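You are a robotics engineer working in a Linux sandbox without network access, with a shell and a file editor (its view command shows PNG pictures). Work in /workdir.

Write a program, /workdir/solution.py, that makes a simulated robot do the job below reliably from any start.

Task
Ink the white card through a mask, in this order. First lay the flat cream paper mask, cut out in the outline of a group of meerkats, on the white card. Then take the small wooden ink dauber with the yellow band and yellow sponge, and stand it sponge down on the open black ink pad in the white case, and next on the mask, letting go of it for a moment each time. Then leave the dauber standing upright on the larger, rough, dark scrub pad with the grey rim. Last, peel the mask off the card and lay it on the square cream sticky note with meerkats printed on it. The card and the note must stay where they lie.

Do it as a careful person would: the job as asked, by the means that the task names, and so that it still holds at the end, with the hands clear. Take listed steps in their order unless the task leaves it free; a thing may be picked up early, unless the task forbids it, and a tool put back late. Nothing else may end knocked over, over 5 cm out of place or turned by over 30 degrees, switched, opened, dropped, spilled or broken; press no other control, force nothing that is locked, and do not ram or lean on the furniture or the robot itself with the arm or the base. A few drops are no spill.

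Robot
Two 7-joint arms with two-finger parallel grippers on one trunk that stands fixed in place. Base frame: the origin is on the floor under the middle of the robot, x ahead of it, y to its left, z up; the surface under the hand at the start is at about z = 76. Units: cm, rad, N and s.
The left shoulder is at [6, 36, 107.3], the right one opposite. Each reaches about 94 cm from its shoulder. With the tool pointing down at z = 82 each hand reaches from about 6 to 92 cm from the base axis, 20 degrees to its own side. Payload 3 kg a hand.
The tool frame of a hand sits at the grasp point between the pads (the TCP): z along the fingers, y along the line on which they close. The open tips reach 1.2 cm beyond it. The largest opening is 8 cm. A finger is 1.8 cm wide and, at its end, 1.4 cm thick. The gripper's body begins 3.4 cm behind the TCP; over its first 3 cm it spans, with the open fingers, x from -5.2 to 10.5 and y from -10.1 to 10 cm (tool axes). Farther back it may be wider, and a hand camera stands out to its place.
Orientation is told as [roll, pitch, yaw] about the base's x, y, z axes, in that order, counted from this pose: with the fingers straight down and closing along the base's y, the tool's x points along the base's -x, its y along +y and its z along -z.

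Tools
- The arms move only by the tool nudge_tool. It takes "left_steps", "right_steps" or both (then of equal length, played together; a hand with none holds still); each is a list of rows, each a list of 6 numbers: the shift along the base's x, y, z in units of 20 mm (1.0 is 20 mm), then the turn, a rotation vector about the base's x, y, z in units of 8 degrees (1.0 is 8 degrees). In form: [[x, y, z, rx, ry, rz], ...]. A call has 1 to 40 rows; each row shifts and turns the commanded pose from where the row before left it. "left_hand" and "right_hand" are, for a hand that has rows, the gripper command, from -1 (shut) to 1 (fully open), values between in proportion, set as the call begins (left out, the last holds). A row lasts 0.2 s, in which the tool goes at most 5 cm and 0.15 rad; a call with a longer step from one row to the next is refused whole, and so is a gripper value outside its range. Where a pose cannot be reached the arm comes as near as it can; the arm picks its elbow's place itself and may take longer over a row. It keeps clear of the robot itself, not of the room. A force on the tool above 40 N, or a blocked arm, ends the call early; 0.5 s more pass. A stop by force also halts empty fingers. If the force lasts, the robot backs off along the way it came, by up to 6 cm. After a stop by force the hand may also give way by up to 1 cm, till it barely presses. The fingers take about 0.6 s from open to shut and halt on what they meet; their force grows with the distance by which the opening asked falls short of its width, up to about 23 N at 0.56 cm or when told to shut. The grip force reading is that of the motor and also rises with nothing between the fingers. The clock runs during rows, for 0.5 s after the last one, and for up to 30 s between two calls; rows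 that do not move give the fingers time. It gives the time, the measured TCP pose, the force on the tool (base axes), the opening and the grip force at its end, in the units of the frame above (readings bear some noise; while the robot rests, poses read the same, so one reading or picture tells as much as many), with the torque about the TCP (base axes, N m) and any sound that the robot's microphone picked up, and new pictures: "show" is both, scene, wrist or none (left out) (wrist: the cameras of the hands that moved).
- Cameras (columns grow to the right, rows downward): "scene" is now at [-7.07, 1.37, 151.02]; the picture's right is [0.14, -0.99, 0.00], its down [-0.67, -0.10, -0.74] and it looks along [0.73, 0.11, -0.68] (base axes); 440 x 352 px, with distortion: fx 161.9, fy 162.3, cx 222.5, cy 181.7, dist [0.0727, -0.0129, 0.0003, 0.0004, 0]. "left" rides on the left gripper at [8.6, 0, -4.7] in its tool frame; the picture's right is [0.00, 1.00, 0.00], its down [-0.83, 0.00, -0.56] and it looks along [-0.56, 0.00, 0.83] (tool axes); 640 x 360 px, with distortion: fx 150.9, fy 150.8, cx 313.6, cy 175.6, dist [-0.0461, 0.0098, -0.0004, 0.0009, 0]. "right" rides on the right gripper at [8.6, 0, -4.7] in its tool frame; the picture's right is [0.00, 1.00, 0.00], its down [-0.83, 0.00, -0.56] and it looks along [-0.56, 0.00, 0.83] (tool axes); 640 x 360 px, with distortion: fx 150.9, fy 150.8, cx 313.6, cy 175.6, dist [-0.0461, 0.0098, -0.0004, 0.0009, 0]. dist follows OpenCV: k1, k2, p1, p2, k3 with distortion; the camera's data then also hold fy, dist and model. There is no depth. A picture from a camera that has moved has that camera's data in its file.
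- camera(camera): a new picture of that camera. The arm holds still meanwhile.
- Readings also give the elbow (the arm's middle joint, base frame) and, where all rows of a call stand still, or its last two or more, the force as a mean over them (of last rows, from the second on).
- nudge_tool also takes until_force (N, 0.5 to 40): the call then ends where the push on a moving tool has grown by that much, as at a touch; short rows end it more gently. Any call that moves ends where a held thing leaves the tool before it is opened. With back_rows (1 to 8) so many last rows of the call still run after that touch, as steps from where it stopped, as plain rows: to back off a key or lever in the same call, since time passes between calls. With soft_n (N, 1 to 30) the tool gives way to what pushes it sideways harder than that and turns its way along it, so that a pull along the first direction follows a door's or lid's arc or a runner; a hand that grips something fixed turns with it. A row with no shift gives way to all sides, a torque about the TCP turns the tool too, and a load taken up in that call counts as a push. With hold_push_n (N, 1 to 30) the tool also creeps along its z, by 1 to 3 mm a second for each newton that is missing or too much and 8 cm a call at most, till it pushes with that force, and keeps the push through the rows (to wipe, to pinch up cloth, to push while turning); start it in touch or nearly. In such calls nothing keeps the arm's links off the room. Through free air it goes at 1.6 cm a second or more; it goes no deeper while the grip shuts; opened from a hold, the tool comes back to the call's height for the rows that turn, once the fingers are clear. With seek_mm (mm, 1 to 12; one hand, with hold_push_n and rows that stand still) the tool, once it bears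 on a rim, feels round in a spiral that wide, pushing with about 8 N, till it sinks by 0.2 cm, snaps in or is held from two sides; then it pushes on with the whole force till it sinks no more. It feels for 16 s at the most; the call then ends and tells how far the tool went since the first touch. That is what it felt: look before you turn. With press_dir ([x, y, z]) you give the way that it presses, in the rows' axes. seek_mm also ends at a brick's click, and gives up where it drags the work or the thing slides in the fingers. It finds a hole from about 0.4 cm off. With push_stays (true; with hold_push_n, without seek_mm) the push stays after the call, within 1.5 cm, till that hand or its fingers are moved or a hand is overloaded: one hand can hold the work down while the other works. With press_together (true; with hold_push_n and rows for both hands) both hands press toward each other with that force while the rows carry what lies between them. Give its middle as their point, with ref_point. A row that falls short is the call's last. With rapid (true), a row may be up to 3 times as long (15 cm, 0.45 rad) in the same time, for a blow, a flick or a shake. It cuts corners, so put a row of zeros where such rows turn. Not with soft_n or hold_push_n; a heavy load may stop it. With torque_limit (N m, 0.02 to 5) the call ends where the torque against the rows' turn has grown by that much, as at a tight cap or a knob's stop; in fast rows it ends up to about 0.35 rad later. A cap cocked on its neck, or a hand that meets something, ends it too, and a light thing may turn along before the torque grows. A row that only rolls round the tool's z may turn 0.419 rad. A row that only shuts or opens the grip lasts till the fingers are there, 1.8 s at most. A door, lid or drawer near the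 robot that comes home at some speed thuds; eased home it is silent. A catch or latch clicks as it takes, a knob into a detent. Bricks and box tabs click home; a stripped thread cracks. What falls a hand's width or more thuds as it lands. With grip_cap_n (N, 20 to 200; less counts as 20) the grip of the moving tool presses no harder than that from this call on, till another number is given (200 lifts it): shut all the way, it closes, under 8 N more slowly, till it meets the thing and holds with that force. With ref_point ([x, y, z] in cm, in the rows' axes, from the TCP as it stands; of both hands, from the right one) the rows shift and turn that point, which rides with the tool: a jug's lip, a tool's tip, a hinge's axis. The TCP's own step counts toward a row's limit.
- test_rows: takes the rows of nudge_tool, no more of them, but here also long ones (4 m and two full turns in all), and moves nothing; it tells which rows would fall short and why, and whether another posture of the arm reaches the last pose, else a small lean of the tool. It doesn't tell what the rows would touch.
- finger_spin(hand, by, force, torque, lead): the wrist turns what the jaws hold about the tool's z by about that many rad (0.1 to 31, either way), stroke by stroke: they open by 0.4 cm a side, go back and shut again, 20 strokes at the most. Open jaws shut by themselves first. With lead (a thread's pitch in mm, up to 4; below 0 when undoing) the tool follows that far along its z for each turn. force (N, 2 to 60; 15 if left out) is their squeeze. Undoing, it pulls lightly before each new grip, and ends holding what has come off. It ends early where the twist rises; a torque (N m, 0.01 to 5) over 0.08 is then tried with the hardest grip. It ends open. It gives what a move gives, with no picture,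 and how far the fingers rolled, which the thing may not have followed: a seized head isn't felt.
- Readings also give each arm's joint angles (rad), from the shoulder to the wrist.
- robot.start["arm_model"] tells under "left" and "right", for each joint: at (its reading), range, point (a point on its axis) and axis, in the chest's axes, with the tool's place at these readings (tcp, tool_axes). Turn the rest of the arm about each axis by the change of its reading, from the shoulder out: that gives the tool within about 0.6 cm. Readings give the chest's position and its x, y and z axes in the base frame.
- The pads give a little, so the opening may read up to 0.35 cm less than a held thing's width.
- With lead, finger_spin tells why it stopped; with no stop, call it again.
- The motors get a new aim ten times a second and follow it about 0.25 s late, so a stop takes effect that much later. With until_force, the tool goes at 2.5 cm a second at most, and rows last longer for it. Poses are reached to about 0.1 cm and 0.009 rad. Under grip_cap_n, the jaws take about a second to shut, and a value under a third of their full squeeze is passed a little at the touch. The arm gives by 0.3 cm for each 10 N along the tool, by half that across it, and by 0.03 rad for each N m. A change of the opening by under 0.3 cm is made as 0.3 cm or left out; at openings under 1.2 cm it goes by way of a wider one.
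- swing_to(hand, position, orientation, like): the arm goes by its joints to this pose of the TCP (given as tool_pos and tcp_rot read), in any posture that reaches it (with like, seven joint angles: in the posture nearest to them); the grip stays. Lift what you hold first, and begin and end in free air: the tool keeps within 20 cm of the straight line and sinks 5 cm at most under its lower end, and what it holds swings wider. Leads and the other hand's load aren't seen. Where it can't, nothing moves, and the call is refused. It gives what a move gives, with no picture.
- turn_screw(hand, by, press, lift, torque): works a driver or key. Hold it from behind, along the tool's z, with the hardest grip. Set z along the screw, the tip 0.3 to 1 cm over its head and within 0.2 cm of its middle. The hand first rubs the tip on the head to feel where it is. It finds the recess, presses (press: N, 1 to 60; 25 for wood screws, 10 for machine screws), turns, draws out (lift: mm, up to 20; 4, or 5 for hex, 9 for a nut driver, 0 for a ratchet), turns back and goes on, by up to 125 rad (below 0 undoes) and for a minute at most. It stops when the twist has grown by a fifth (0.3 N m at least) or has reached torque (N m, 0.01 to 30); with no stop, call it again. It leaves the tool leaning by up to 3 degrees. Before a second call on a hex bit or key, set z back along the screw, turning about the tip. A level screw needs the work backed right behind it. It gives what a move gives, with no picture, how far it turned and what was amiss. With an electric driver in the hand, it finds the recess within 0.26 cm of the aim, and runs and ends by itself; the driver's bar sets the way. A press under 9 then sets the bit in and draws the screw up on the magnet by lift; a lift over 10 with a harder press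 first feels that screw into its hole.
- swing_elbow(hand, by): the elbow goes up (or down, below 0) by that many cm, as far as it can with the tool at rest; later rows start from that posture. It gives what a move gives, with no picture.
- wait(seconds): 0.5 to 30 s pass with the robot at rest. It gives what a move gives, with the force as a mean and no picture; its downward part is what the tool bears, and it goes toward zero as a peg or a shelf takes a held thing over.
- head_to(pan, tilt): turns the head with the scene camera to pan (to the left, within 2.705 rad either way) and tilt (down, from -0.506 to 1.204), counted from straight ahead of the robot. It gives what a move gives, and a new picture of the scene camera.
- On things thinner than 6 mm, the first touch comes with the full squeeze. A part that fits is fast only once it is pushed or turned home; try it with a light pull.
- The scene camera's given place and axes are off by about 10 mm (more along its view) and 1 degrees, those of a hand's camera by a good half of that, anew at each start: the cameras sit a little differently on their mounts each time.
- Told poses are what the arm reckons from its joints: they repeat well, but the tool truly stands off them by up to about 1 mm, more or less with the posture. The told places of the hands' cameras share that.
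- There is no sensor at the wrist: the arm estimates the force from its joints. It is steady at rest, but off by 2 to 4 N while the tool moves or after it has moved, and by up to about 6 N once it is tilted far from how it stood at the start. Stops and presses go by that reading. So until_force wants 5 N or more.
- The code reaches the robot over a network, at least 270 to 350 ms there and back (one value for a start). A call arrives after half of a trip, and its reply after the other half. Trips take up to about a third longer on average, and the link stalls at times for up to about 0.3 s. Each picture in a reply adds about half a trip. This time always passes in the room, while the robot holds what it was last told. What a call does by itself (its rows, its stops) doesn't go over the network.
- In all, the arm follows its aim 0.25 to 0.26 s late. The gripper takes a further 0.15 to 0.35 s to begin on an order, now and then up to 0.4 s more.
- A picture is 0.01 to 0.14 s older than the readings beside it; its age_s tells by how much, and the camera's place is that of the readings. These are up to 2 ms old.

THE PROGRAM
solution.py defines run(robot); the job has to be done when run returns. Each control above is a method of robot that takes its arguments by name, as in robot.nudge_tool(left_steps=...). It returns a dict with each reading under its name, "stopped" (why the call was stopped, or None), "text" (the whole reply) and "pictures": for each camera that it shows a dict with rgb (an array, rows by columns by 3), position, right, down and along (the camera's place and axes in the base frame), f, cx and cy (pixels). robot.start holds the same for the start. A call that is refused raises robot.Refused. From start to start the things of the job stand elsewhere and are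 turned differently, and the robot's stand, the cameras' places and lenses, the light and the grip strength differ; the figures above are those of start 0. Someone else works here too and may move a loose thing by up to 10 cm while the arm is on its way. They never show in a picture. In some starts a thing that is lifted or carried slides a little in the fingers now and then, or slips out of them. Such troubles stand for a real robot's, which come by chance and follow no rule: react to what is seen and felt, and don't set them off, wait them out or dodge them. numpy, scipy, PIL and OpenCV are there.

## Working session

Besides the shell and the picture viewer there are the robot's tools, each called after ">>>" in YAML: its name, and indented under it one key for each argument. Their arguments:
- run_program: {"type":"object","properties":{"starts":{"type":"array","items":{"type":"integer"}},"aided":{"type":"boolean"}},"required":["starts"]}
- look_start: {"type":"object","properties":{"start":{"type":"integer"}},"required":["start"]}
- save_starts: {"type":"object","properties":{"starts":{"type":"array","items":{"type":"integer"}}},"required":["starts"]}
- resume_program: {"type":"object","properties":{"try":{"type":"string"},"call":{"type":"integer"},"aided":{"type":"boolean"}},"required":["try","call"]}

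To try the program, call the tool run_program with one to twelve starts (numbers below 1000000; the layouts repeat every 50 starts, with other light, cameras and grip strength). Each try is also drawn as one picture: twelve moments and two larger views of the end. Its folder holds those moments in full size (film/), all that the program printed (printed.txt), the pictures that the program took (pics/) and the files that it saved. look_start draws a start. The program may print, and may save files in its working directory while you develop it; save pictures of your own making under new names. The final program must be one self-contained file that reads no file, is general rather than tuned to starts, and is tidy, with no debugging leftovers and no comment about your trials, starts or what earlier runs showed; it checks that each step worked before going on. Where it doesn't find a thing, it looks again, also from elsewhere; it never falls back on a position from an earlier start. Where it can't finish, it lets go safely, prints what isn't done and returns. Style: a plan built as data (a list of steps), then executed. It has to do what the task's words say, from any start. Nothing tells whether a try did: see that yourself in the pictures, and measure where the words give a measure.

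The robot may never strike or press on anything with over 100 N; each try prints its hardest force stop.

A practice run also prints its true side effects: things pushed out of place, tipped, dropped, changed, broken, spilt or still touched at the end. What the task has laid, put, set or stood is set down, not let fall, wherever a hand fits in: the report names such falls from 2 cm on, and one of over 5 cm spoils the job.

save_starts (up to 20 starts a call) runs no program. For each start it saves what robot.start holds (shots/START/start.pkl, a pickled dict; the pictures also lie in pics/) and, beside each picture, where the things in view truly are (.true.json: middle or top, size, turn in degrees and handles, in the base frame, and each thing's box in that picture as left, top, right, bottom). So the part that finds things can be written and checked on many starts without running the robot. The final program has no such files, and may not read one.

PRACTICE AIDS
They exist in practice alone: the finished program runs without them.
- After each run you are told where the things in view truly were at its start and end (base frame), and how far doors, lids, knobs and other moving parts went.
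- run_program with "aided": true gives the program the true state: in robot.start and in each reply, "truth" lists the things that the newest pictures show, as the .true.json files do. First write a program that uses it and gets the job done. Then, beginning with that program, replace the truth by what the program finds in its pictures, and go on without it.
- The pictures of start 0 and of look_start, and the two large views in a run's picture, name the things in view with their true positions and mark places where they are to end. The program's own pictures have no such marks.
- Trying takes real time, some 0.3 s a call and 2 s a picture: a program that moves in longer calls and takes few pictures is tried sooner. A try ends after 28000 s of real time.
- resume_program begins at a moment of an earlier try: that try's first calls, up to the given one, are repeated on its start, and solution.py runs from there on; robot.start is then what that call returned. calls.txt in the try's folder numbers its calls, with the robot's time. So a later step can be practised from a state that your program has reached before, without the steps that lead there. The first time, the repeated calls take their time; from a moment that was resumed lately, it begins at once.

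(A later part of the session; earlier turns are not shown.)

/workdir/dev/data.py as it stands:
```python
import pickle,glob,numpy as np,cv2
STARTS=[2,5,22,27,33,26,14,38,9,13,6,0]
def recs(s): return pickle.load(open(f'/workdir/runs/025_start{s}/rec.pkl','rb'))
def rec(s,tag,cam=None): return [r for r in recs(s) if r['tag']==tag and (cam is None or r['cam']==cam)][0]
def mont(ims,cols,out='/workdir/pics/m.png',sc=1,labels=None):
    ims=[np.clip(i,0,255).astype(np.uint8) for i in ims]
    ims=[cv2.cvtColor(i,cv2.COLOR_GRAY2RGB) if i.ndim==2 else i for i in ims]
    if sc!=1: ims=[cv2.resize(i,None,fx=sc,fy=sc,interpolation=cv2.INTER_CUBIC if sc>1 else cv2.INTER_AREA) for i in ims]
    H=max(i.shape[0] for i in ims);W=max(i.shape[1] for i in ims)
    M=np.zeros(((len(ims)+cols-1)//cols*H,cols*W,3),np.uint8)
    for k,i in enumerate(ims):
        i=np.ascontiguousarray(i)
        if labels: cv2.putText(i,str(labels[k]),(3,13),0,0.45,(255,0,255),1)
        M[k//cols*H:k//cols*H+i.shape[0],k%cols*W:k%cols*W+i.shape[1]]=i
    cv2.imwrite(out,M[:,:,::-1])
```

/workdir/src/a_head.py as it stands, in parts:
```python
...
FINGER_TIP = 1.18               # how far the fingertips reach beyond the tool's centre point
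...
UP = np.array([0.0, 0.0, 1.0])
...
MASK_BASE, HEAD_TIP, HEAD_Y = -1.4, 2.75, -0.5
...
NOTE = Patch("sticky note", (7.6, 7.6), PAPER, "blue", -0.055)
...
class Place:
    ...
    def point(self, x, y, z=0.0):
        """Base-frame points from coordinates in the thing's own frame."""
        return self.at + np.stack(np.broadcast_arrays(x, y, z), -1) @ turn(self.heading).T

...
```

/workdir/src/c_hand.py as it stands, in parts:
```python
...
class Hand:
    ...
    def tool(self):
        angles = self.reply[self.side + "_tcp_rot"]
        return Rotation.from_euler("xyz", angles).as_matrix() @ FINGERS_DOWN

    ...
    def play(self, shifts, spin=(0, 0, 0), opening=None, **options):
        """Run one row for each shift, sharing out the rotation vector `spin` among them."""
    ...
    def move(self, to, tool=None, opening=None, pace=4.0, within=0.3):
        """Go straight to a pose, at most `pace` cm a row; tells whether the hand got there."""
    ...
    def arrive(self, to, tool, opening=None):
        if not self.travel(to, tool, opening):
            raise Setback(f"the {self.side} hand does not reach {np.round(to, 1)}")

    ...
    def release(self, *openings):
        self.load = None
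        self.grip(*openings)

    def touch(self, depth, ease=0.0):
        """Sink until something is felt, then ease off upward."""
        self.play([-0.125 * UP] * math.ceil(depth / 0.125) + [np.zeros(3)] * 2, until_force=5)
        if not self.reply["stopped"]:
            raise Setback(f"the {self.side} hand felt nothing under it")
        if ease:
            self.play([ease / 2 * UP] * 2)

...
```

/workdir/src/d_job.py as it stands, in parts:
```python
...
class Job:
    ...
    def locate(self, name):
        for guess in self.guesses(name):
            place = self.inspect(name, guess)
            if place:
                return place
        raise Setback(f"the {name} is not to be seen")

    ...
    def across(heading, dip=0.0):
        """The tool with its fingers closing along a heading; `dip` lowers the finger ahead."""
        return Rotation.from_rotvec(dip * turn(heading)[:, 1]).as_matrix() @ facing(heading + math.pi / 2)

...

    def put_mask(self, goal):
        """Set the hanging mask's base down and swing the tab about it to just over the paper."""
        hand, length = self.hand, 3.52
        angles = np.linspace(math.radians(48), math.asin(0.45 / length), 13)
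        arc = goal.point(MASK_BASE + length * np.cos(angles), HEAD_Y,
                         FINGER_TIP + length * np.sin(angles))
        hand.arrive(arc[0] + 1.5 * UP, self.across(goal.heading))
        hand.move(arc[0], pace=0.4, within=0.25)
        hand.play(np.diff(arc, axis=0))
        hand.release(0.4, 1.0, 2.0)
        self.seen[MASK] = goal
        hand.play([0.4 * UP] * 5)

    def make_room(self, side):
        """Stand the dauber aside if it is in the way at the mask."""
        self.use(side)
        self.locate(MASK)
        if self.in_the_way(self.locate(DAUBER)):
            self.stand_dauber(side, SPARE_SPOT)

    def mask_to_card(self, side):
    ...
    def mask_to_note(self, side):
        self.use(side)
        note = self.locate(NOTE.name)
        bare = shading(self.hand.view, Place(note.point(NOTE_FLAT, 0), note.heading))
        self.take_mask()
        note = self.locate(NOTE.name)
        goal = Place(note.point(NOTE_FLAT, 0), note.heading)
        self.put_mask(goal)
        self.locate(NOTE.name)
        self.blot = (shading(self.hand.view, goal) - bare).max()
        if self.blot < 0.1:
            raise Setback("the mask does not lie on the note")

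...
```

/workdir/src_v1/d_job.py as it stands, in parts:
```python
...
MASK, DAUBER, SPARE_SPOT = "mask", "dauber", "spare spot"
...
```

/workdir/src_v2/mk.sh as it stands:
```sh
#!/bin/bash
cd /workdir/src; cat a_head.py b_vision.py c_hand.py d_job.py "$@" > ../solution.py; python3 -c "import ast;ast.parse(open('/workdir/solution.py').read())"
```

>>> run_program:
  starts: [32,3,0]
  aided: true

```text
start 32: the program ran to its end; ended at 444 s after 217 calls; force stops 0; side effects: none; picture: runs/041_start32/film.png
truly, at the start (base frame, cm): flat meerkat mask middle [41.4, -5.0, 76.0], its own corners [[40.0, -1.6, 76.0], [40.0, -8.4, 76.0], [43.9, -6.2, 76.0], [44.1, -5.1, 76.0]], 100% lying open; white stamped card middle [55.9, 0.5, 76.3], its own corners [[50.8, 6.9, 76.3], [50.8, -5.8, 76.3], [61.0, -5.8, 76.3], [61.0, 6.9, 76.3]], 100% lying open; yellow ink dauber middle [22.7, -33.1, 78.5], turned -174.0 degrees; black ink pad middle [69.3, -21.2, 77.7], turned -84.0 degrees; stamp scrub pad middle [27.0, 18.6, 76.7], turned 50.0 degrees; stamped sticky note middle [53.8, -14.3, 76.5], its own corners [[50.0, -10.5, 76.3], [50.0, -18.1, 76.3], [57.6, -18.1, 76.8], [57.5, -10.5, 76.8]], 100% lying open; meerkat stamp middle [69.1, 4.4, 78.3], turned -87.0 degrees; cream card middle [51.5, -51.0, 76.0], its own corners [[47.5, -46.0, 76.0], [48.1, -56.4, 76.0], [55.5, -56.1, 76.0], [54.9, -45.6, 76.0]], 100% lying open; large acrylic block middle [69.8, 3.9, 77.1], turned -86.0 degrees; lid of the red ink pad middle [64.7, -50.0, 77.7], turned to -0.0 degrees (shut 0.0, open 170.0); ink pad lid middle [69.3, -21.2, 76.7], turned -84.0 degrees; red ink pad middle [65.0, -50.0, 76.7], turned -90.0 degrees; blue cap middle [71.0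, 38.0, 77.6], turned -90.0 degrees; grid paper pad middle [61.7, -7.1, 76.1], turned -90.0 degrees; blue ink cube middle [71.0, 38.0, 76.8], turned -90.0 degrees; small acrylic block middle [87.0, 15.0, 76.8], turned -95.0 degrees
truly, at the end (base frame, cm): flat meerkat mask middle [53.2, -14.5, 76.5], its own corners [[51.7, -11.1, 76.3], [52.1, -17.9, 76.3], [54.4, -15.5, 77.4], [54.4, -14.4, 77.5]], 100% lying open; white stamped card middle [56.0, 0.5, 76.3], its own corners [[51.1, 7.0, 76.3], [50.8, -5.7, 76.3], [60.9, -6.0, 76.3], [61.3, 6.7, 76.3]], 100% lying open; yellow ink dauber middle [27.1, 18.9, 79.9], turned -47.0 degrees; black ink pad middle [69.3, -21.1, 77.7], turned -84.0 degrees; stamp scrub pad middle [27.0, 18.6, 76.7], turned 50.0 degrees; stamped sticky note middle [53.8, -14.3, 76.3], its own corners [[50.0, -10.5, 76.3], [50.1, -18.1, 76.3], [57.6, -18.1, 76.3], [57.5, -10.5, 76.3]], 100% lying open; cream card middle [51.5, -51.0, 76.0], its own corners [[47.5, -46.0, 76.0], [48.1, -56.4, 76.0], [55.5, -56.1, 76.0], [54.9, -45.6, 76.0]], 100% lying open; lid of the red ink pad middle [64.7, -50.0, 77.7], turned to -0.0 degrees (shut 0.0, open 170.0); red ink pad middle [65.0, -50.0, 76.7], turned -90.0 degrees; red cap middle [69.0, 45.0, 77.6], turned -90.0 degrees; red ink cube middle [69.0, 45.0, 76.8], turned -90.0 degrees; blue cap middle [71.0, 38.0, 77.6], turned -90.0 degrees; blue ink cube middle [71.0, 38.0, 76.8], turned -90.0 degrees; blue card middle [51.0, -65.0, 76.0], its own corners [[47.7, -59.5, 76.0], [46.9, -70.0, 76.0], [54.3, -70.5, 76.0], [55.0, -60.0, 76.0]], 100% lying open; ink pad lid middle [69.3, -21.2, 76.7], turned -84.0 degrees; stamping press middle [60.5, 65.0, 77.3], turned -90.0 degrees
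truly, parts that move: lid of the red ink pad turns from 0 (shut) to 170 (open) degrees: -0 at the start, -0 to -0 on the way, -0 at the end; lid of the stamping press turns from 0 (shut) to 112 (open) degrees: 112 at the start, 112 to 112 on the way, 112 at the end; lid of the blue ink pad turns from 0 (shut) to 170 (open) degrees: -0 at the start, -0 to -0 on the way, -0 at the end

start 3: the program ran to its end; ended at 401 s after 200 calls; force stops 0; side effects: none; picture: runs/041_start3/film.png
truly, at the start (base frame, cm): flat meerkat mask middle [41.4, 0.0, 76.0], its own corners [[40.0, 3.4, 76.0], [40.0, -3.4, 76.0], [43.9, -1.2, 76.0], [44.1, -0.1, 76.0]], 100% lying open; white stamped card middle [55.9, 5.6, 76.3], its own corners [[50.8, 11.9, 76.3], [50.8, -0.8, 76.3], [61.0, -0.8, 76.3], [61.0, 11.9, 76.3]], 100% lying open; yellow ink dauber middle [34.3, -23.3, 78.5], turned 70.0 degrees; black ink pad middle [69.3, -16.2, 77.7], turned -84.0 degrees; stamp scrub pad middle [30.8, 41.6, 76.7], turned -180.0 degrees; stamped sticky note middle [53.8, -9.3, 76.5], its own corners [[50.0, -5.5, 76.3], [50.0, -13.1, 76.3], [57.6, -13.0, 76.8], [57.5, -5.4, 76.8]], 100% lying open; ink pad lid middle [69.3, -16.2, 76.7], turned -84.0 degrees; grid paper pad middle [61.7, -2.1, 76.1], turned -90.0 degrees; meerkat stamp middle [69.1, 9.4, 78.3], turned -87.0 degrees; large acrylic block middle [69.8, 8.9, 77.1], turned -86.0 degrees; cream card middle [51.5, -46.0, 76.0], its own corners [[47.5, -41.0, 76.0], [48.1, -51.4, 76.0], [55.5, -51.0, 76.0], [54.9, -40.6, 76.0]], 100% lying open; lid of the red ink pad middle [64.7, -45.0, 77.7], turned to -0.0 degrees (shut 0.0, open 170.0); red ink pad middle [65.0, -45.0, 76.7], turned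 -90.0 degrees; blue cap middle [71.0, 43.0, 77.6], turned -90.0 degrees; blue ink cube middle [71.0, 43.0, 76.8], turned -90.0 degrees; small acrylic block middle [87.0, 20.0, 76.8], turned -95.0 degrees
truly, at the end (base frame, cm): flat meerkat mask middle [53.4, -9.3, 76.5], its own corners [[52.0, -5.9, 76.3], [52.2, -12.7, 76.3], [54.5, -10.4, 77.4], [54.5, -9.3, 77.4]], 100% lying open; white stamped card middle [56.1, 5.5, 76.3], its own corners [[51.1, 12.0, 76.3], [50.9, -0.7, 76.3], [61.1, -0.9, 76.3], [61.3, 11.8, 76.3]], 100% lying open; yellow ink dauber middle [30.8, 41.7, 79.9], turned -4.0 degrees; black ink pad middle [69.3, -16.1, 77.7], turned -84.0 degrees; stamp scrub pad middle [30.8, 41.6, 76.7], turned 180.0 degrees; stamped sticky note middle [53.8, -9.3, 76.3], its own corners [[50.0, -5.5, 76.3], [50.1, -13.1, 76.3], [57.6, -13.0, 76.3], [57.5, -5.4, 76.3]], 100% lying open; cream card middle [51.5, -46.0, 76.0], its own corners [[47.5, -41.0, 76.0], [48.1, -51.4, 76.0], [55.5, -51.0, 76.0], [54.9, -40.6, 76.0]], 100% lying open; lid of the red ink pad middle [64.7, -45.0, 77.7], turned to -0.0 degrees (shut 0.0, open 170.0); red ink pad middle [65.0, -45.0, 76.7], turned -90.0 degrees; blue card middle [51.0, -60.0, 76.0], its own corners [[47.7, -54.5, 76.0], [46.9, -65.0, 76.0], [54.3, -65.5, 76.0], [55.1, -55.0, 76.0]], 100% lying open; blue cap middle [71.0, 43.0, 77.6], turned -90.0 degrees; red cap middle [69.0, 50.0, 77.6], turned -90.0 degrees; blue ink cube middle [71.0, 43.0, 76.8], turned -90.0 degrees; red ink cube middle [69.0, 50.0, 76.8], turned -90.0 degrees; lid of the blue ink pad middle [64.7, -60.0, 77.7], turned to -0.0 degrees (shut 0.0, open 170.0); blue ink pad middle [65.0, -60.0, 76.7], turned -90.0 degrees
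truly, parts that move: lid of the red ink pad turns from 0 (shut) to 170 (open) degrees: -0 at the start, -0 to -0 on the way, -0 at the end; lid of the blue ink pad turns from 0 (shut) to 170 (open) degrees: -0 at the start, -0 to -0 on the way, -0 at the end

start 0: the program ran to its end; ended at 369 s after 184 calls; force stops 0; side effects: none; picture: runs/041_start0/film.png
truly, at the start (base frame, cm): flat meerkat mask middle [51.4, -10.0, 76.0], its own corners [[50.0, -6.6, 76.0], [50.0, -13.4, 76.0], [53.9, -11.2, 76.0], [54.1, -10.1, 76.0]], 100% lying open; white stamped card middle [65.9, -4.5, 76.3], its own corners [[60.8, 1.9, 76.3], [60.8, -10.8, 76.3], [71.0, -10.8, 76.3], [71.0, 1.9, 76.3]], 100% lying open; yellow ink dauber middle [63.8, -45.7, 78.5], turned -142.0 degrees; black ink pad middle [79.3, -26.2, 77.7], turned -84.0 degrees; stamp scrub pad middle [36.5, 32.1, 76.7], turned 49.0 degrees; stamped sticky note middle [63.8, -19.3, 76.5], its own corners [[60.0, -15.5, 76.3], [60.0, -23.1, 76.3], [67.6, -23.1, 76.8], [67.5, -15.5, 76.8]], 100% lying open; cream card middle [61.5, -56.0, 76.0], its own corners [[57.5, -51.0, 76.0], [58.1, -61.4, 76.0], [65.5, -61.1, 76.0], [64.9, -50.6, 76.0]], 100% lying open; ink pad lid middle [79.3, -26.2, 76.7], turned -84.0 degrees; lid of the red ink pad middle [74.7, -55.0, 77.7], turned to -0.0 degrees (shut 0.0, open 170.0); meerkat stamp middle [79.1, -0.6, 78.3], turned -87.0 degrees; grid paper pad middle [71.7, -12.1, 76.1], turned -90.0 degrees; red ink pad middle [75.0, -55.0, 76.7], turned -90.0 degrees; large acrylic block middle [79.8, -1.1, 77.1], turned -86.0 degrees; blue card middle [61.0, -70.0, 76.0], its own corners [[57.7, -64.5, 76.0], [56.9, -75.0, 76.0],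 [64.3, -75.5, 76.0], [65.0, -65.0, 76.0]], 100% lying open; blue cap middle [81.0, 33.0, 77.6], turned -90.0 degrees; blue ink cube middle [81.0, 33.0, 76.8], turned -90.0 degrees
truly, at the end (base frame, cm): flat meerkat mask middle [63.4, -19.4, 76.5], its own corners [[62.0, -16.0, 76.3], [62.2, -22.8, 76.3], [64.6, -20.5, 77.5], [64.5, -19.4, 77.5]], 100% lying open; white stamped card middle [65.9, -4.4, 76.3], its own corners [[61.0, 2.1, 76.3], [60.6, -10.6, 76.3], [70.8, -10.9, 76.3], [71.1, 1.8, 76.3]], 100% lying open; yellow ink dauber middle [36.7, 32.3, 79.9], turned -141.0 degrees; black ink pad middle [79.3, -26.2, 77.7], turned -84.0 degrees; stamp scrub pad middle [36.5, 32.1, 76.7], turned 49.0 degrees; stamped sticky note middle [63.8, -19.3, 76.3], its own corners [[60.0, -15.5, 76.3], [60.1, -23.1, 76.3], [67.6, -23.1, 76.3], [67.6, -15.5, 76.3]], 100% lying open; disc magnet middle [61.3, 53.6, 77.4], turned -90.0 degrees; disc magnet middle [64.0, 53.6, 77.4], turned -90.0 degrees; cream card middle [61.5, -56.0, 76.0], its own corners [[57.5, -51.0, 76.0], [58.1, -61.4, 76.0], [65.5, -61.1, 76.0], [64.9, -50.6, 76.0]], 100% lying open; stamping press middle [70.5, 60.0, 77.3], turned -90.0 degrees; lid of the red ink pad middle [74.7, -55.0, 77.7], turned to -0.0 degrees (shut 0.0, open 170.0); red cap middle [79.0, 40.0, 77.6], turned -90.0 degrees; red ink cube middle [79.0, 40.0, 76.8], turned -90.0 degrees; red ink pad middle [75.0, -55.0, 76.7], turned -90.0 degrees; blue card middle [61.0, -70.0, 76.0], its own corners [[57.7, -64.5, 76.0], [56.9, -75.0, 76.0], [64.3, -75.5, 76.0], [65.0, -65.0, 76.0]], 100% lying open
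truly, parts that move: lid of the red ink pad turns from 0 (shut) to 170 (open) degrees: -0 at the start, -0 to -0 on the way, -0 at the end; lid of the blue ink pad turns from 0 (shut) to 170 (open) degrees: -0 at the start, -0 to -0 on the way, -0 at the end
```

```bash
cd /workdir; for s in 32 3 0; do echo "## $s"; grep -E '^!!|^==|blot' runs/041_start$s/log.txt | cut -c1-230; done; awk '/lay the mask on the sticky note/ && /^==/{p=1} p' runs/041_start0/log.txt | tail -42 | cut -c1-200; cat dev/rr.py
```

```text
## 32
== 0 make room round the mask
    T[41.4,-5.0,76.0][40.0,-1.6,76.0,40.0,-8.4,76.0,43.9,-6.2,76.0,44.1,-5.1,76.0]76.0 T[55.9,0.5,76.3][50.8,6.9,76.3,50.8,-5.8,76 T[22.7,-33.1,78.5] tilt 0 blot -1.00
== 21 lay the mask on the card
    T[55.3,-0.9,76.4][53.8,2.5,76.4,54.1,-4.3,76.4,57.3,-2.0,76.9,57.2,-0.9,77.0]77.0 T[56.0,0.5,76.3][51.1,6.9,76.3,50.8,-5.8,76 T[22.7,-33.1,78.5] tilt 0 blot -1.00
== 61 stand the dauber on the ink pad
    T[55.3,-0.9,76.4][53.8,2.5,76.4,54.1,-4.3,76.4,57.3,-2.0,76.9,57.2,-0.9,77.0]77.0 T[56.0,0.5,76.3][51.1,6.9,76.3,50.8,-5.8,76 T[69.6,-21.2,81.1] tilt 0 blot -1.00
== 91 stand the dauber on the mask
    T[55.3,-0.8,76.4][53.8,2.5,76.4,54.0,-4.2,76.4,57.2,-1.9,76.9,57.2,-0.8,77.0]77.0 T[56.0,0.5,76.3][51.1,7.0,76.3,50.7,-5.7,76 T[55.3,-1.1,78.9] tilt 0 blot -1.00
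== 110 leave the dauber on the scrub pad
    T[55.3,-0.8,76.4][53.8,2.5,76.4,54.0,-4.2,76.4,57.2,-1.9,76.9,57.2,-0.8,77.0]77.0 T[56.0,0.5,76.3][51.1,7.0,76.3,50.7,-5.7,76 T[27.1,18.9,79.9] tilt 0 blot -1.00
== 173 lay the mask on the sticky note
    T[53.2,-14.5,76.5][51.7,-11.1,76.3,52.1,-17.9,76.3,54.4,-15.5,77.4,54.4,-14.4,77.5]77.5 T[56.0,0.5,76.3][51.1,7.0,76.3,50.8,-5.7,76 T[27.1,18.9,79.9] tilt 0 blot 0.70
## 3
== 0 make room round the mask
    T[41.4,0.0,76.0][40.0,3.4,76.0,40.0,-3.4,76.0,43.9,-1.2,76.0,44.1,-0.1,76.0]76.0 T[55.9,5.6,76.3][50.8,11.9,76.3,50.8,-0.8,7 T[34.3,-23.3,78.5] tilt 0 blot -1.00
== 21 lay the mask on the card
    T[55.3,4.2,76.4][53.9,7.6,76.4,53.9,0.9,76.4,56.9,3.1,77.1,56.9,4.2,77.1]77.1 T[56.1,5.5,76.3][51.1,12.0,76.3,50.8,-0.7,7 T[34.3,-23.3,78.5] tilt 0 blot -1.00
== 66 stand the dauber on the ink pad
    T[55.3,4.2,76.4][53.9,7.6,76.4,53.9,0.9,76.4,56.9,3.1,77.1,56.9,4.2,77.1]77.1 T[56.1,5.5,76.3][51.1,12.0,76.3,50.8,-0.7,7 T[69.7,-16.0,81.1] tilt 0 blot -1.00
== 93 stand the dauber on the mask
    T[55.3,4.2,76.4][53.9,7.6,76.4,53.9,0.9,76.4,57.0,3.1,77.0,57.0,4.2,77.0]77.0 T[56.1,5.5,76.3][51.1,12.0,76.3,50.8,-0.7,7 T[55.5,4.1,78.9] tilt 0 blot -1.00
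== 112 leave the dauber on the scrub pad
    T[55.3,4.2,76.4][53.9,7.6,76.4,53.9,0.9,76.4,57.0,3.1,77.0,57.0,4.2,77.0]77.0 T[56.1,5.5,76.3][51.1,12.0,76.3,50.8,-0.7,7 T[30.8,41.7,79.9] tilt 0 blot -1.00
== 156 lay the mask on the sticky note
    T[53.4,-9.3,76.5][52.0,-5.9,76.3,52.2,-12.7,76.3,54.5,-10.4,77.4,54.5,-9.3,77.4]77.5 T[56.1,5.5,76.3][51.1,12.0,76.3,50.9,-0.7,7 T[30.8,41.7,79.9] tilt 0 blot 0.63
## 0
== 0 make room round the mask
    T[51.4,-10.0,76.0][50.0,-6.6,76.0,50.0,-13.4,76.0,53.9,-11.2,76.0,54.1,-10.1,76.0]76.0 T[65.9,-4.5,76.3][60.8,1.9,76.3,60.8,-10.8, T[63.8,-45.7,78.5] tilt 0 blot -1.00
== 16 lay the mask on the card
    T[65.3,-5.7,76.4][64.0,-2.3,76.4,64.0,-9.1,76.4,67.2,-6.9,77.0,67.2,-5.8,77.0]77.1 T[65.9,-4.4,76.3][60.9,2.1,76.3,60.7,-10.6, T[63.8,-45.7,78.5] tilt 0 blot -1.00
== 55 stand the dauber on the ink pad
    T[65.3,-5.7,76.4][64.0,-2.3,76.4,64.0,-9.1,76.4,67.2,-6.9,77.0,67.2,-5.8,77.0]77.1 T[65.9,-4.4,76.3][60.9,2.1,76.3,60.7,-10.6, T[79.6,-26.1,81.1] tilt 0 blot -1.00
== 78 stand the dauber on the mask
    T[65.3,-5.7,76.4][63.9,-2.3,76.4,63.9,-9.0,76.4,67.2,-6.9,77.0,67.2,-5.8,77.0]77.1 T[65.9,-4.4,76.3][60.9,2.1,76.3,60.7,-10.6, T[65.3,-5.9,78.9] tilt 0 blot -1.00
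== 97 leave the dauber on the scrub pad
    T[65.3,-5.7,76.4][63.9,-2.3,76.4,63.9,-9.1,76.4,67.1,-6.9,77.0,67.2,-5.8,77.0]77.1 T[65.8,-4.4,76.3][60.9,2.1,76.3,60.6,-10.6, T[36.7,32.3,79.9] tilt 0 blot -1.00
== 138 lay the mask on the sticky note
    T[63.4,-19.4,76.5][62.0,-16.0,76.3,62.2,-22.8,76.3,64.6,-20.5,77.5,64.5,-19.4,77.5]77.6 T[65.9,-4.4,76.3][61.0,2.1,76.3,60.6,-10.6, T[36.7,32.3,79.9] tilt 0 blot 0.74
  .149 t297 r2 [65.91,-1.45,87.78] [-0.003,0.005,1.571] F[-0,-1,-0] w5.00 g0  
  .150 t298 r1 [65.92,-1.45,87.81] [-0.003,0.003,1.571] F[-0,-1,-0] w5.00 g0  
#150 spot white card [65.70,-4.48,76.33] -2.0 s0.64 T[65.8,-4.4,76.3][
  .151 t300 r4 [62.35,-13.33,84.86] [-0.003,0.002,1.571] F[-1,-0,-0] w5.00 g0  
  .152 t304 l14 [70.89,1.22,84.24] [-0.059,0.827,1.531] F[1,-1,-0] w1.19 g0  
  .153 t306 l4 [70.98,1.23,78.94] [-0.065,0.829,1.527] F[1,-1,0] w1.19 g0  
  .154 t309 l17 [70.97,1.27,78.02] [-0.063,0.827,1.529] F[-1,-1,-0] w1.19 g0 STOP stopped in row 10 (left hand): the force on the tool changed by as much as was asked; the commanded pose now lies on t
  .155 t311 l6 [70.97,1.27,77.99] [-0.063,0.829,1.529] F[1,-0,5] w1.19 g0  
  .156 t312 r2 [66.10,-6.29,84.18] [0.011,0.005,1.560] F[-0,-2,-0] w4.70 g0  
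  .157 t314 r3 [66.01,-6.24,80.27] [-0.005,-0.005,1.566] F[-1,-1,-1] w4.70 g0  
  .158 t315 r2 [66.04,-6.34,80.37] [-0.002,0.004,1.566] F[-0,-1,-1] w4.70 g0  
  .159 t316 r1 [66.01,-6.32,80.39] [-0.002,0.000,1.566] F[-1,-2,-1] w4.70 g0  
#159 hover [65.28,-5.70,76.33] -0.3 s0.95 reach 1.96 T[65.3,-5.7,76.4][63.9,-2.3,76.4,63.9,-9.1,76.4,67.1,-6.9,77.0,67.2,-5.8,77.0]77.1
  .160 t318 r3 [67.11,-6.22,78.75] [-0.002,0.000,1.566] F[-1,-1,-1] w1.40 g0  
  .161 t320 r4 [67.09,-6.22,78.75] [-0.004,0.000,1.566] F[-1,-1,-1] w1.40 g0  
  .162 t321 r4 [67.20,-6.21,77.75] [0.007,0.002,1.566] F[-1,-1,-0] w1.40 g0  
  .163 t323 r4 [67.20,-6.22,77.77] [0.005,0.002,1.566] F[-1,-1,-0] w1.00 g0  
  .164 t325 r4 [67.17,-6.21,77.78] [0.005,0.002,1.566] F[-1,-0,-0] w0.57 g0  
  .165 t327 r4 [67.16,-6.21,77.79] [0.005,0.002,1.566] F[-1,-1,-0] w0.11 g23  
  .166 t334 r26 [63.53,-6.24,83.99] [0.005,0.002,1.566] F[1,-1,-1] w0.11 g24  
  .167 t335 r1 [63.53,-6.23,83.98] [0.005,0.002,1.566] F[1,-1,-1] w0.11 g23  
  .168 t336 r4 [62.43,-13.35,84.86] [0.003,0.000,1.566] F[1,-1,-1] w0.11 g23  
  .169 t338 l5 [70.99,1.29,83.83] [-0.063,0.827,1.529] F[-0,-1,-1] w1.19 g0  
  .170 t343 l14 [42.06,37.97,100.09] [0.002,0.004,-0.005] F[1,-0,-1] w1.19 g0  
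#170 took [62.43,-13.35,84.86] w0.11 T[61.7,-12.9,82.0][60.4,-9.5,81.2,60.9,-16.3,81.0,62.4,-14.1,84.0,62.4,-13.0,84.0]84.1
  .171 t344 r2 [63.85,-16.30,87.80] [0.007,0.000,1.567] F[-2,-0,0] w0.11 g23  
  .172 t345 r1 [63.87,-16.31,87.79] [0.005,0.002,1.565] F[-1,-0,-0] w0.11 g23  
#172 spot sticky note [63.88,-19.33,76.33] 2.0 s0.77 T[63.8,-19.3,76.5]
  .173 t347 r3 [63.73,-19.80,84.17] [-0.004,0.002,1.606] F[-1,-0,-1] w0.11 g23  
  .174 t349 r2 [63.75,-19.87,81.64] [0.000,-0.005,1.607] F[0,-1,-1] w0.11 g23  
  .175 t350 r4 [63.77,-19.82,80.10] [0.000,-0.005,1.606] F[-1,-0,-1] w0.11 g23  
  .176 t354 r12 [64.93,-19.82,77.97] [0.000,-0.005,1.606] F[-0,-1,0] w0.11 g22  
  .177 t355 r4 [64.93,-19.82,77.95] [0.000,-0.005,1.606] F[-0,-1,-0] w0.41 g0  
  .178 t357 r4 [64.93,-19.81,77.96] [0.000,-0.005,1.606] F[-0,-1,0] w1.00 g0  
  .179 t359 r4 [64.93,-19.82,77.95] [0.000,-0.005,1.606] F[-0,-1,0] w2.00 g0  
  .180 t361 r5 [64.90,-19.81,79.90] [0.000,-0.005,1.606] F[0,-2,-1] w2.00 g0  
  .181 t363 r3 [64.92,-19.82,84.20] [0.000,-0.005,1.606] F[0,-0,-2] w2.00 g0  
  .182 t364 r2 [63.88,-16.34,87.90] [-0.002,0.000,1.576] F[0,-1,-1] w2.00 g0  
  .183 t365 r1 [63.88,-16.37,87.88] [-0.002,-0.002,1.576] F[1,-1,-1] w2.00 g0  
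#183 spot sticky note [63.88,-19.33,76.33] -0.0 s0.76 T[63.8,-19.3,76.3]
    T[63.4,-19.4,76.5][62.0,-16.0,76.3,62.2,-22.8,76.3,64.6,-20.5,77.5,64.5,-19.4,77.5]77.6 T[65.9,-4.4,76.3][61.0,2.1,76.3,60.6,-10.6, T[36.7,32.3,79.9] tilt 0 blot 0.74
  .184 t369 r13 [42.00,-37.91,99.95] [0.007,-0.003,-0.005] F[1,-2,-0] w2.00 g0  
import sys; sys.path.insert(0,'/workdir/dev')
from data import *
import glob
def RR(run): return pickle.load(open(glob.glob(f'/workdir/runs/{run}*/rec.pkl')[0],'rb'))
if __name__=='__main__':
    run=sys.argv[1]; ns=[int(x) for x in sys.argv[2].split(',')]; sc=float(sys.argv[3]) if len(sys.argv)>3 else 1
    crop=[int(x) for x in sys.argv[4].split(',')] if len(sys.argv)>4 else [0,0,640,360]
    R={r['n']:r for r in RR(run)}
    mont([R[n]['pic']['rgb'][crop[1]:crop[3],crop[0]:crop[2]] for n in ns],min(len(ns),max(1,int(1300/((crop[2]-crop[0])*sc)))),sc=sc,labels=ns)
```

```bash
cd /workdir; python3 dev/rr.py 041_start0 148,159,167,183 2 160,40,480,300; ls runs/041_start0/film; grep '^#1[0-9][0-9] \(hover\|took\)' runs/041_start3/log.txt runs/041_start32/log.txt | cut -c1-220
```

```text
00_0s.png
01_25s.png
02_42s.png
03_66s.png
04_89s.png
05_108s.png
06_135s.png
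07_164s.png
08_206s.png
09_258s.png
10_304s.png
11_369s.png
runs/041_start3/log.txt:#175 hover [55.35,4.20,76.33] 0.2 s0.94 reach 1.84 T[55.3,4.2,76.4][53.9,7.6,76.4,54.0,0.9,76.4,57.1,3.1,77.0,57.1,4.2,77.0]77.0
runs/041_start3/log.txt:#186 took [52.43,-3.21,84.87] w0.11 T[51.8,-2.7,82.1][50.9,0.7,81.2,51.0,-6.0,81.0,52.5,-3.8,84.0,52.5,-2.7,84.1]84.1
runs/041_start32/log.txt:#192 hover [55.22,-0.62,76.33] 2.0 s0.93 reach 1.98 T[55.3,-0.8,76.4][53.8,2.5,76.4,54.1,-4.2,76.4,57.3,-2.0,76.9,57.2,-0.9,77.0]77.0
```

View /workdir/pics/m.png

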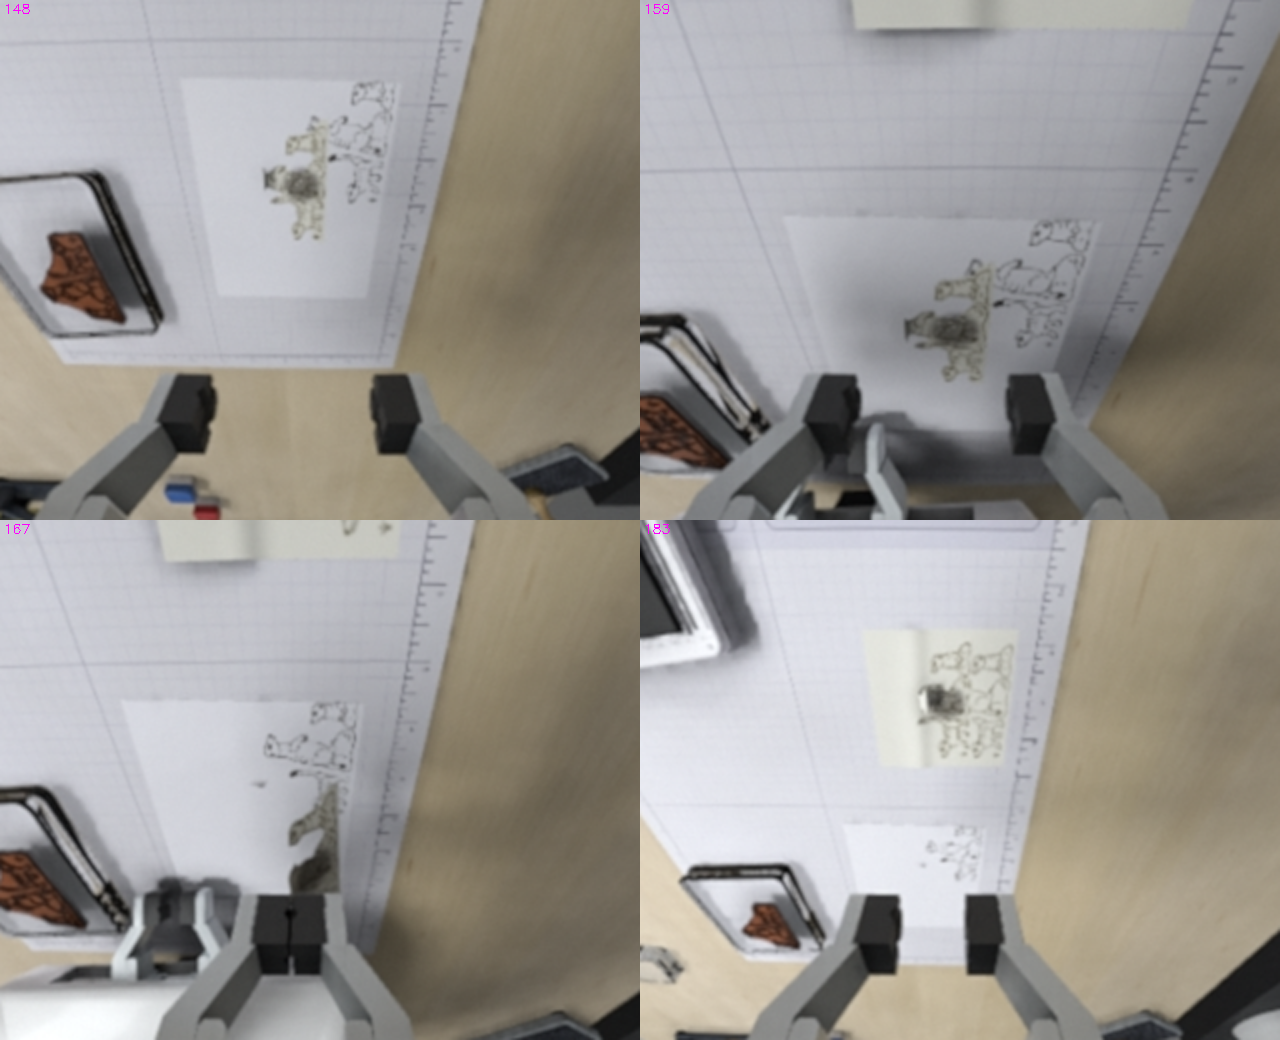

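```bash
cd /workdir; python3 - <<'E'
D='src/d_job.py'
s=open(D).read()
def rep(old,new):
    global s
    assert s.count(old)==1,(s.count(old),old)
    s=s.replace(old,new)
a=s.index("    def put_mask"); b=s.index("    def make_room")
s=s[:a]+'''    def put_mask(self, goal):
        """Set the hanging mask's base down and swing the tab about it to just over the paper."""
        hand = self.hand
        angles, lengths = np.radians(np.linspace(53, 7.5, 13)), np.linspace(3.28, 3.48, 13)
        arc = goal.point(MASK_BASE + lengths * np.cos(angles), HEAD_Y,
                         FINGER_TIP + lengths * np.sin(angles))
        hand.arrive(arc[0] + 1.5 * UP, self.across(goal.heading))
        hand.move(arc[0], pace=0.4, within=0.25)
        hand.play(np.diff(arc, axis=0))
        hand.release(0.4, 1.0, 3.0)
        self.seen[MASK] = goal

    def smooth_tab(self, mask):
        """Stroke the tab flat with the near finger and press it down."""
        hand = self.hand
        hand.move(mask.point(HEAD_TIP + hand.opening / 2, HEAD_Y, FINGER_TIP + 0.4),
                  self.across(mask.heading, -0.02), pace=0.3)
        hand.touch(1.0)

'''+s[b:]
rep('''        self.put_mask(goal)
        self.locate(NOTE.name)
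''','''        self.put_mask(goal)
        self.smooth_tab(goal)
        self.locate(NOTE.name)
''')
open(D,'w').write(s)
E
cd src; ./mk.sh z_dev.py; cat > /workdir/dev/sm.sh <<'E'
#!/bin/bash
# sm.sh RUN : short summary of every start of a run
cd /workdir
for d in runs/$1_*; do echo "## $d $(grep -c '^  \.' $d/log.txt) calls; none-looks $(grep -c 'spot.* none' $d/log.txt); tabs $(grep -c '^#.* tab ' $d/log.txt); $(grep -o 'blot.*' $d/log.txt | tail -1)"; grep -E '^!!' $d/log.txt | cut -c1-${2:-150}; grep -E 'STOP|SOUND' $d/log.txt | grep -v 'force on the tool.*changed' | grep -v 'left the tool'| cut -c1-210; done
E
chmod +x /workdir/dev/sm.sh
```

```text
(no output)
```

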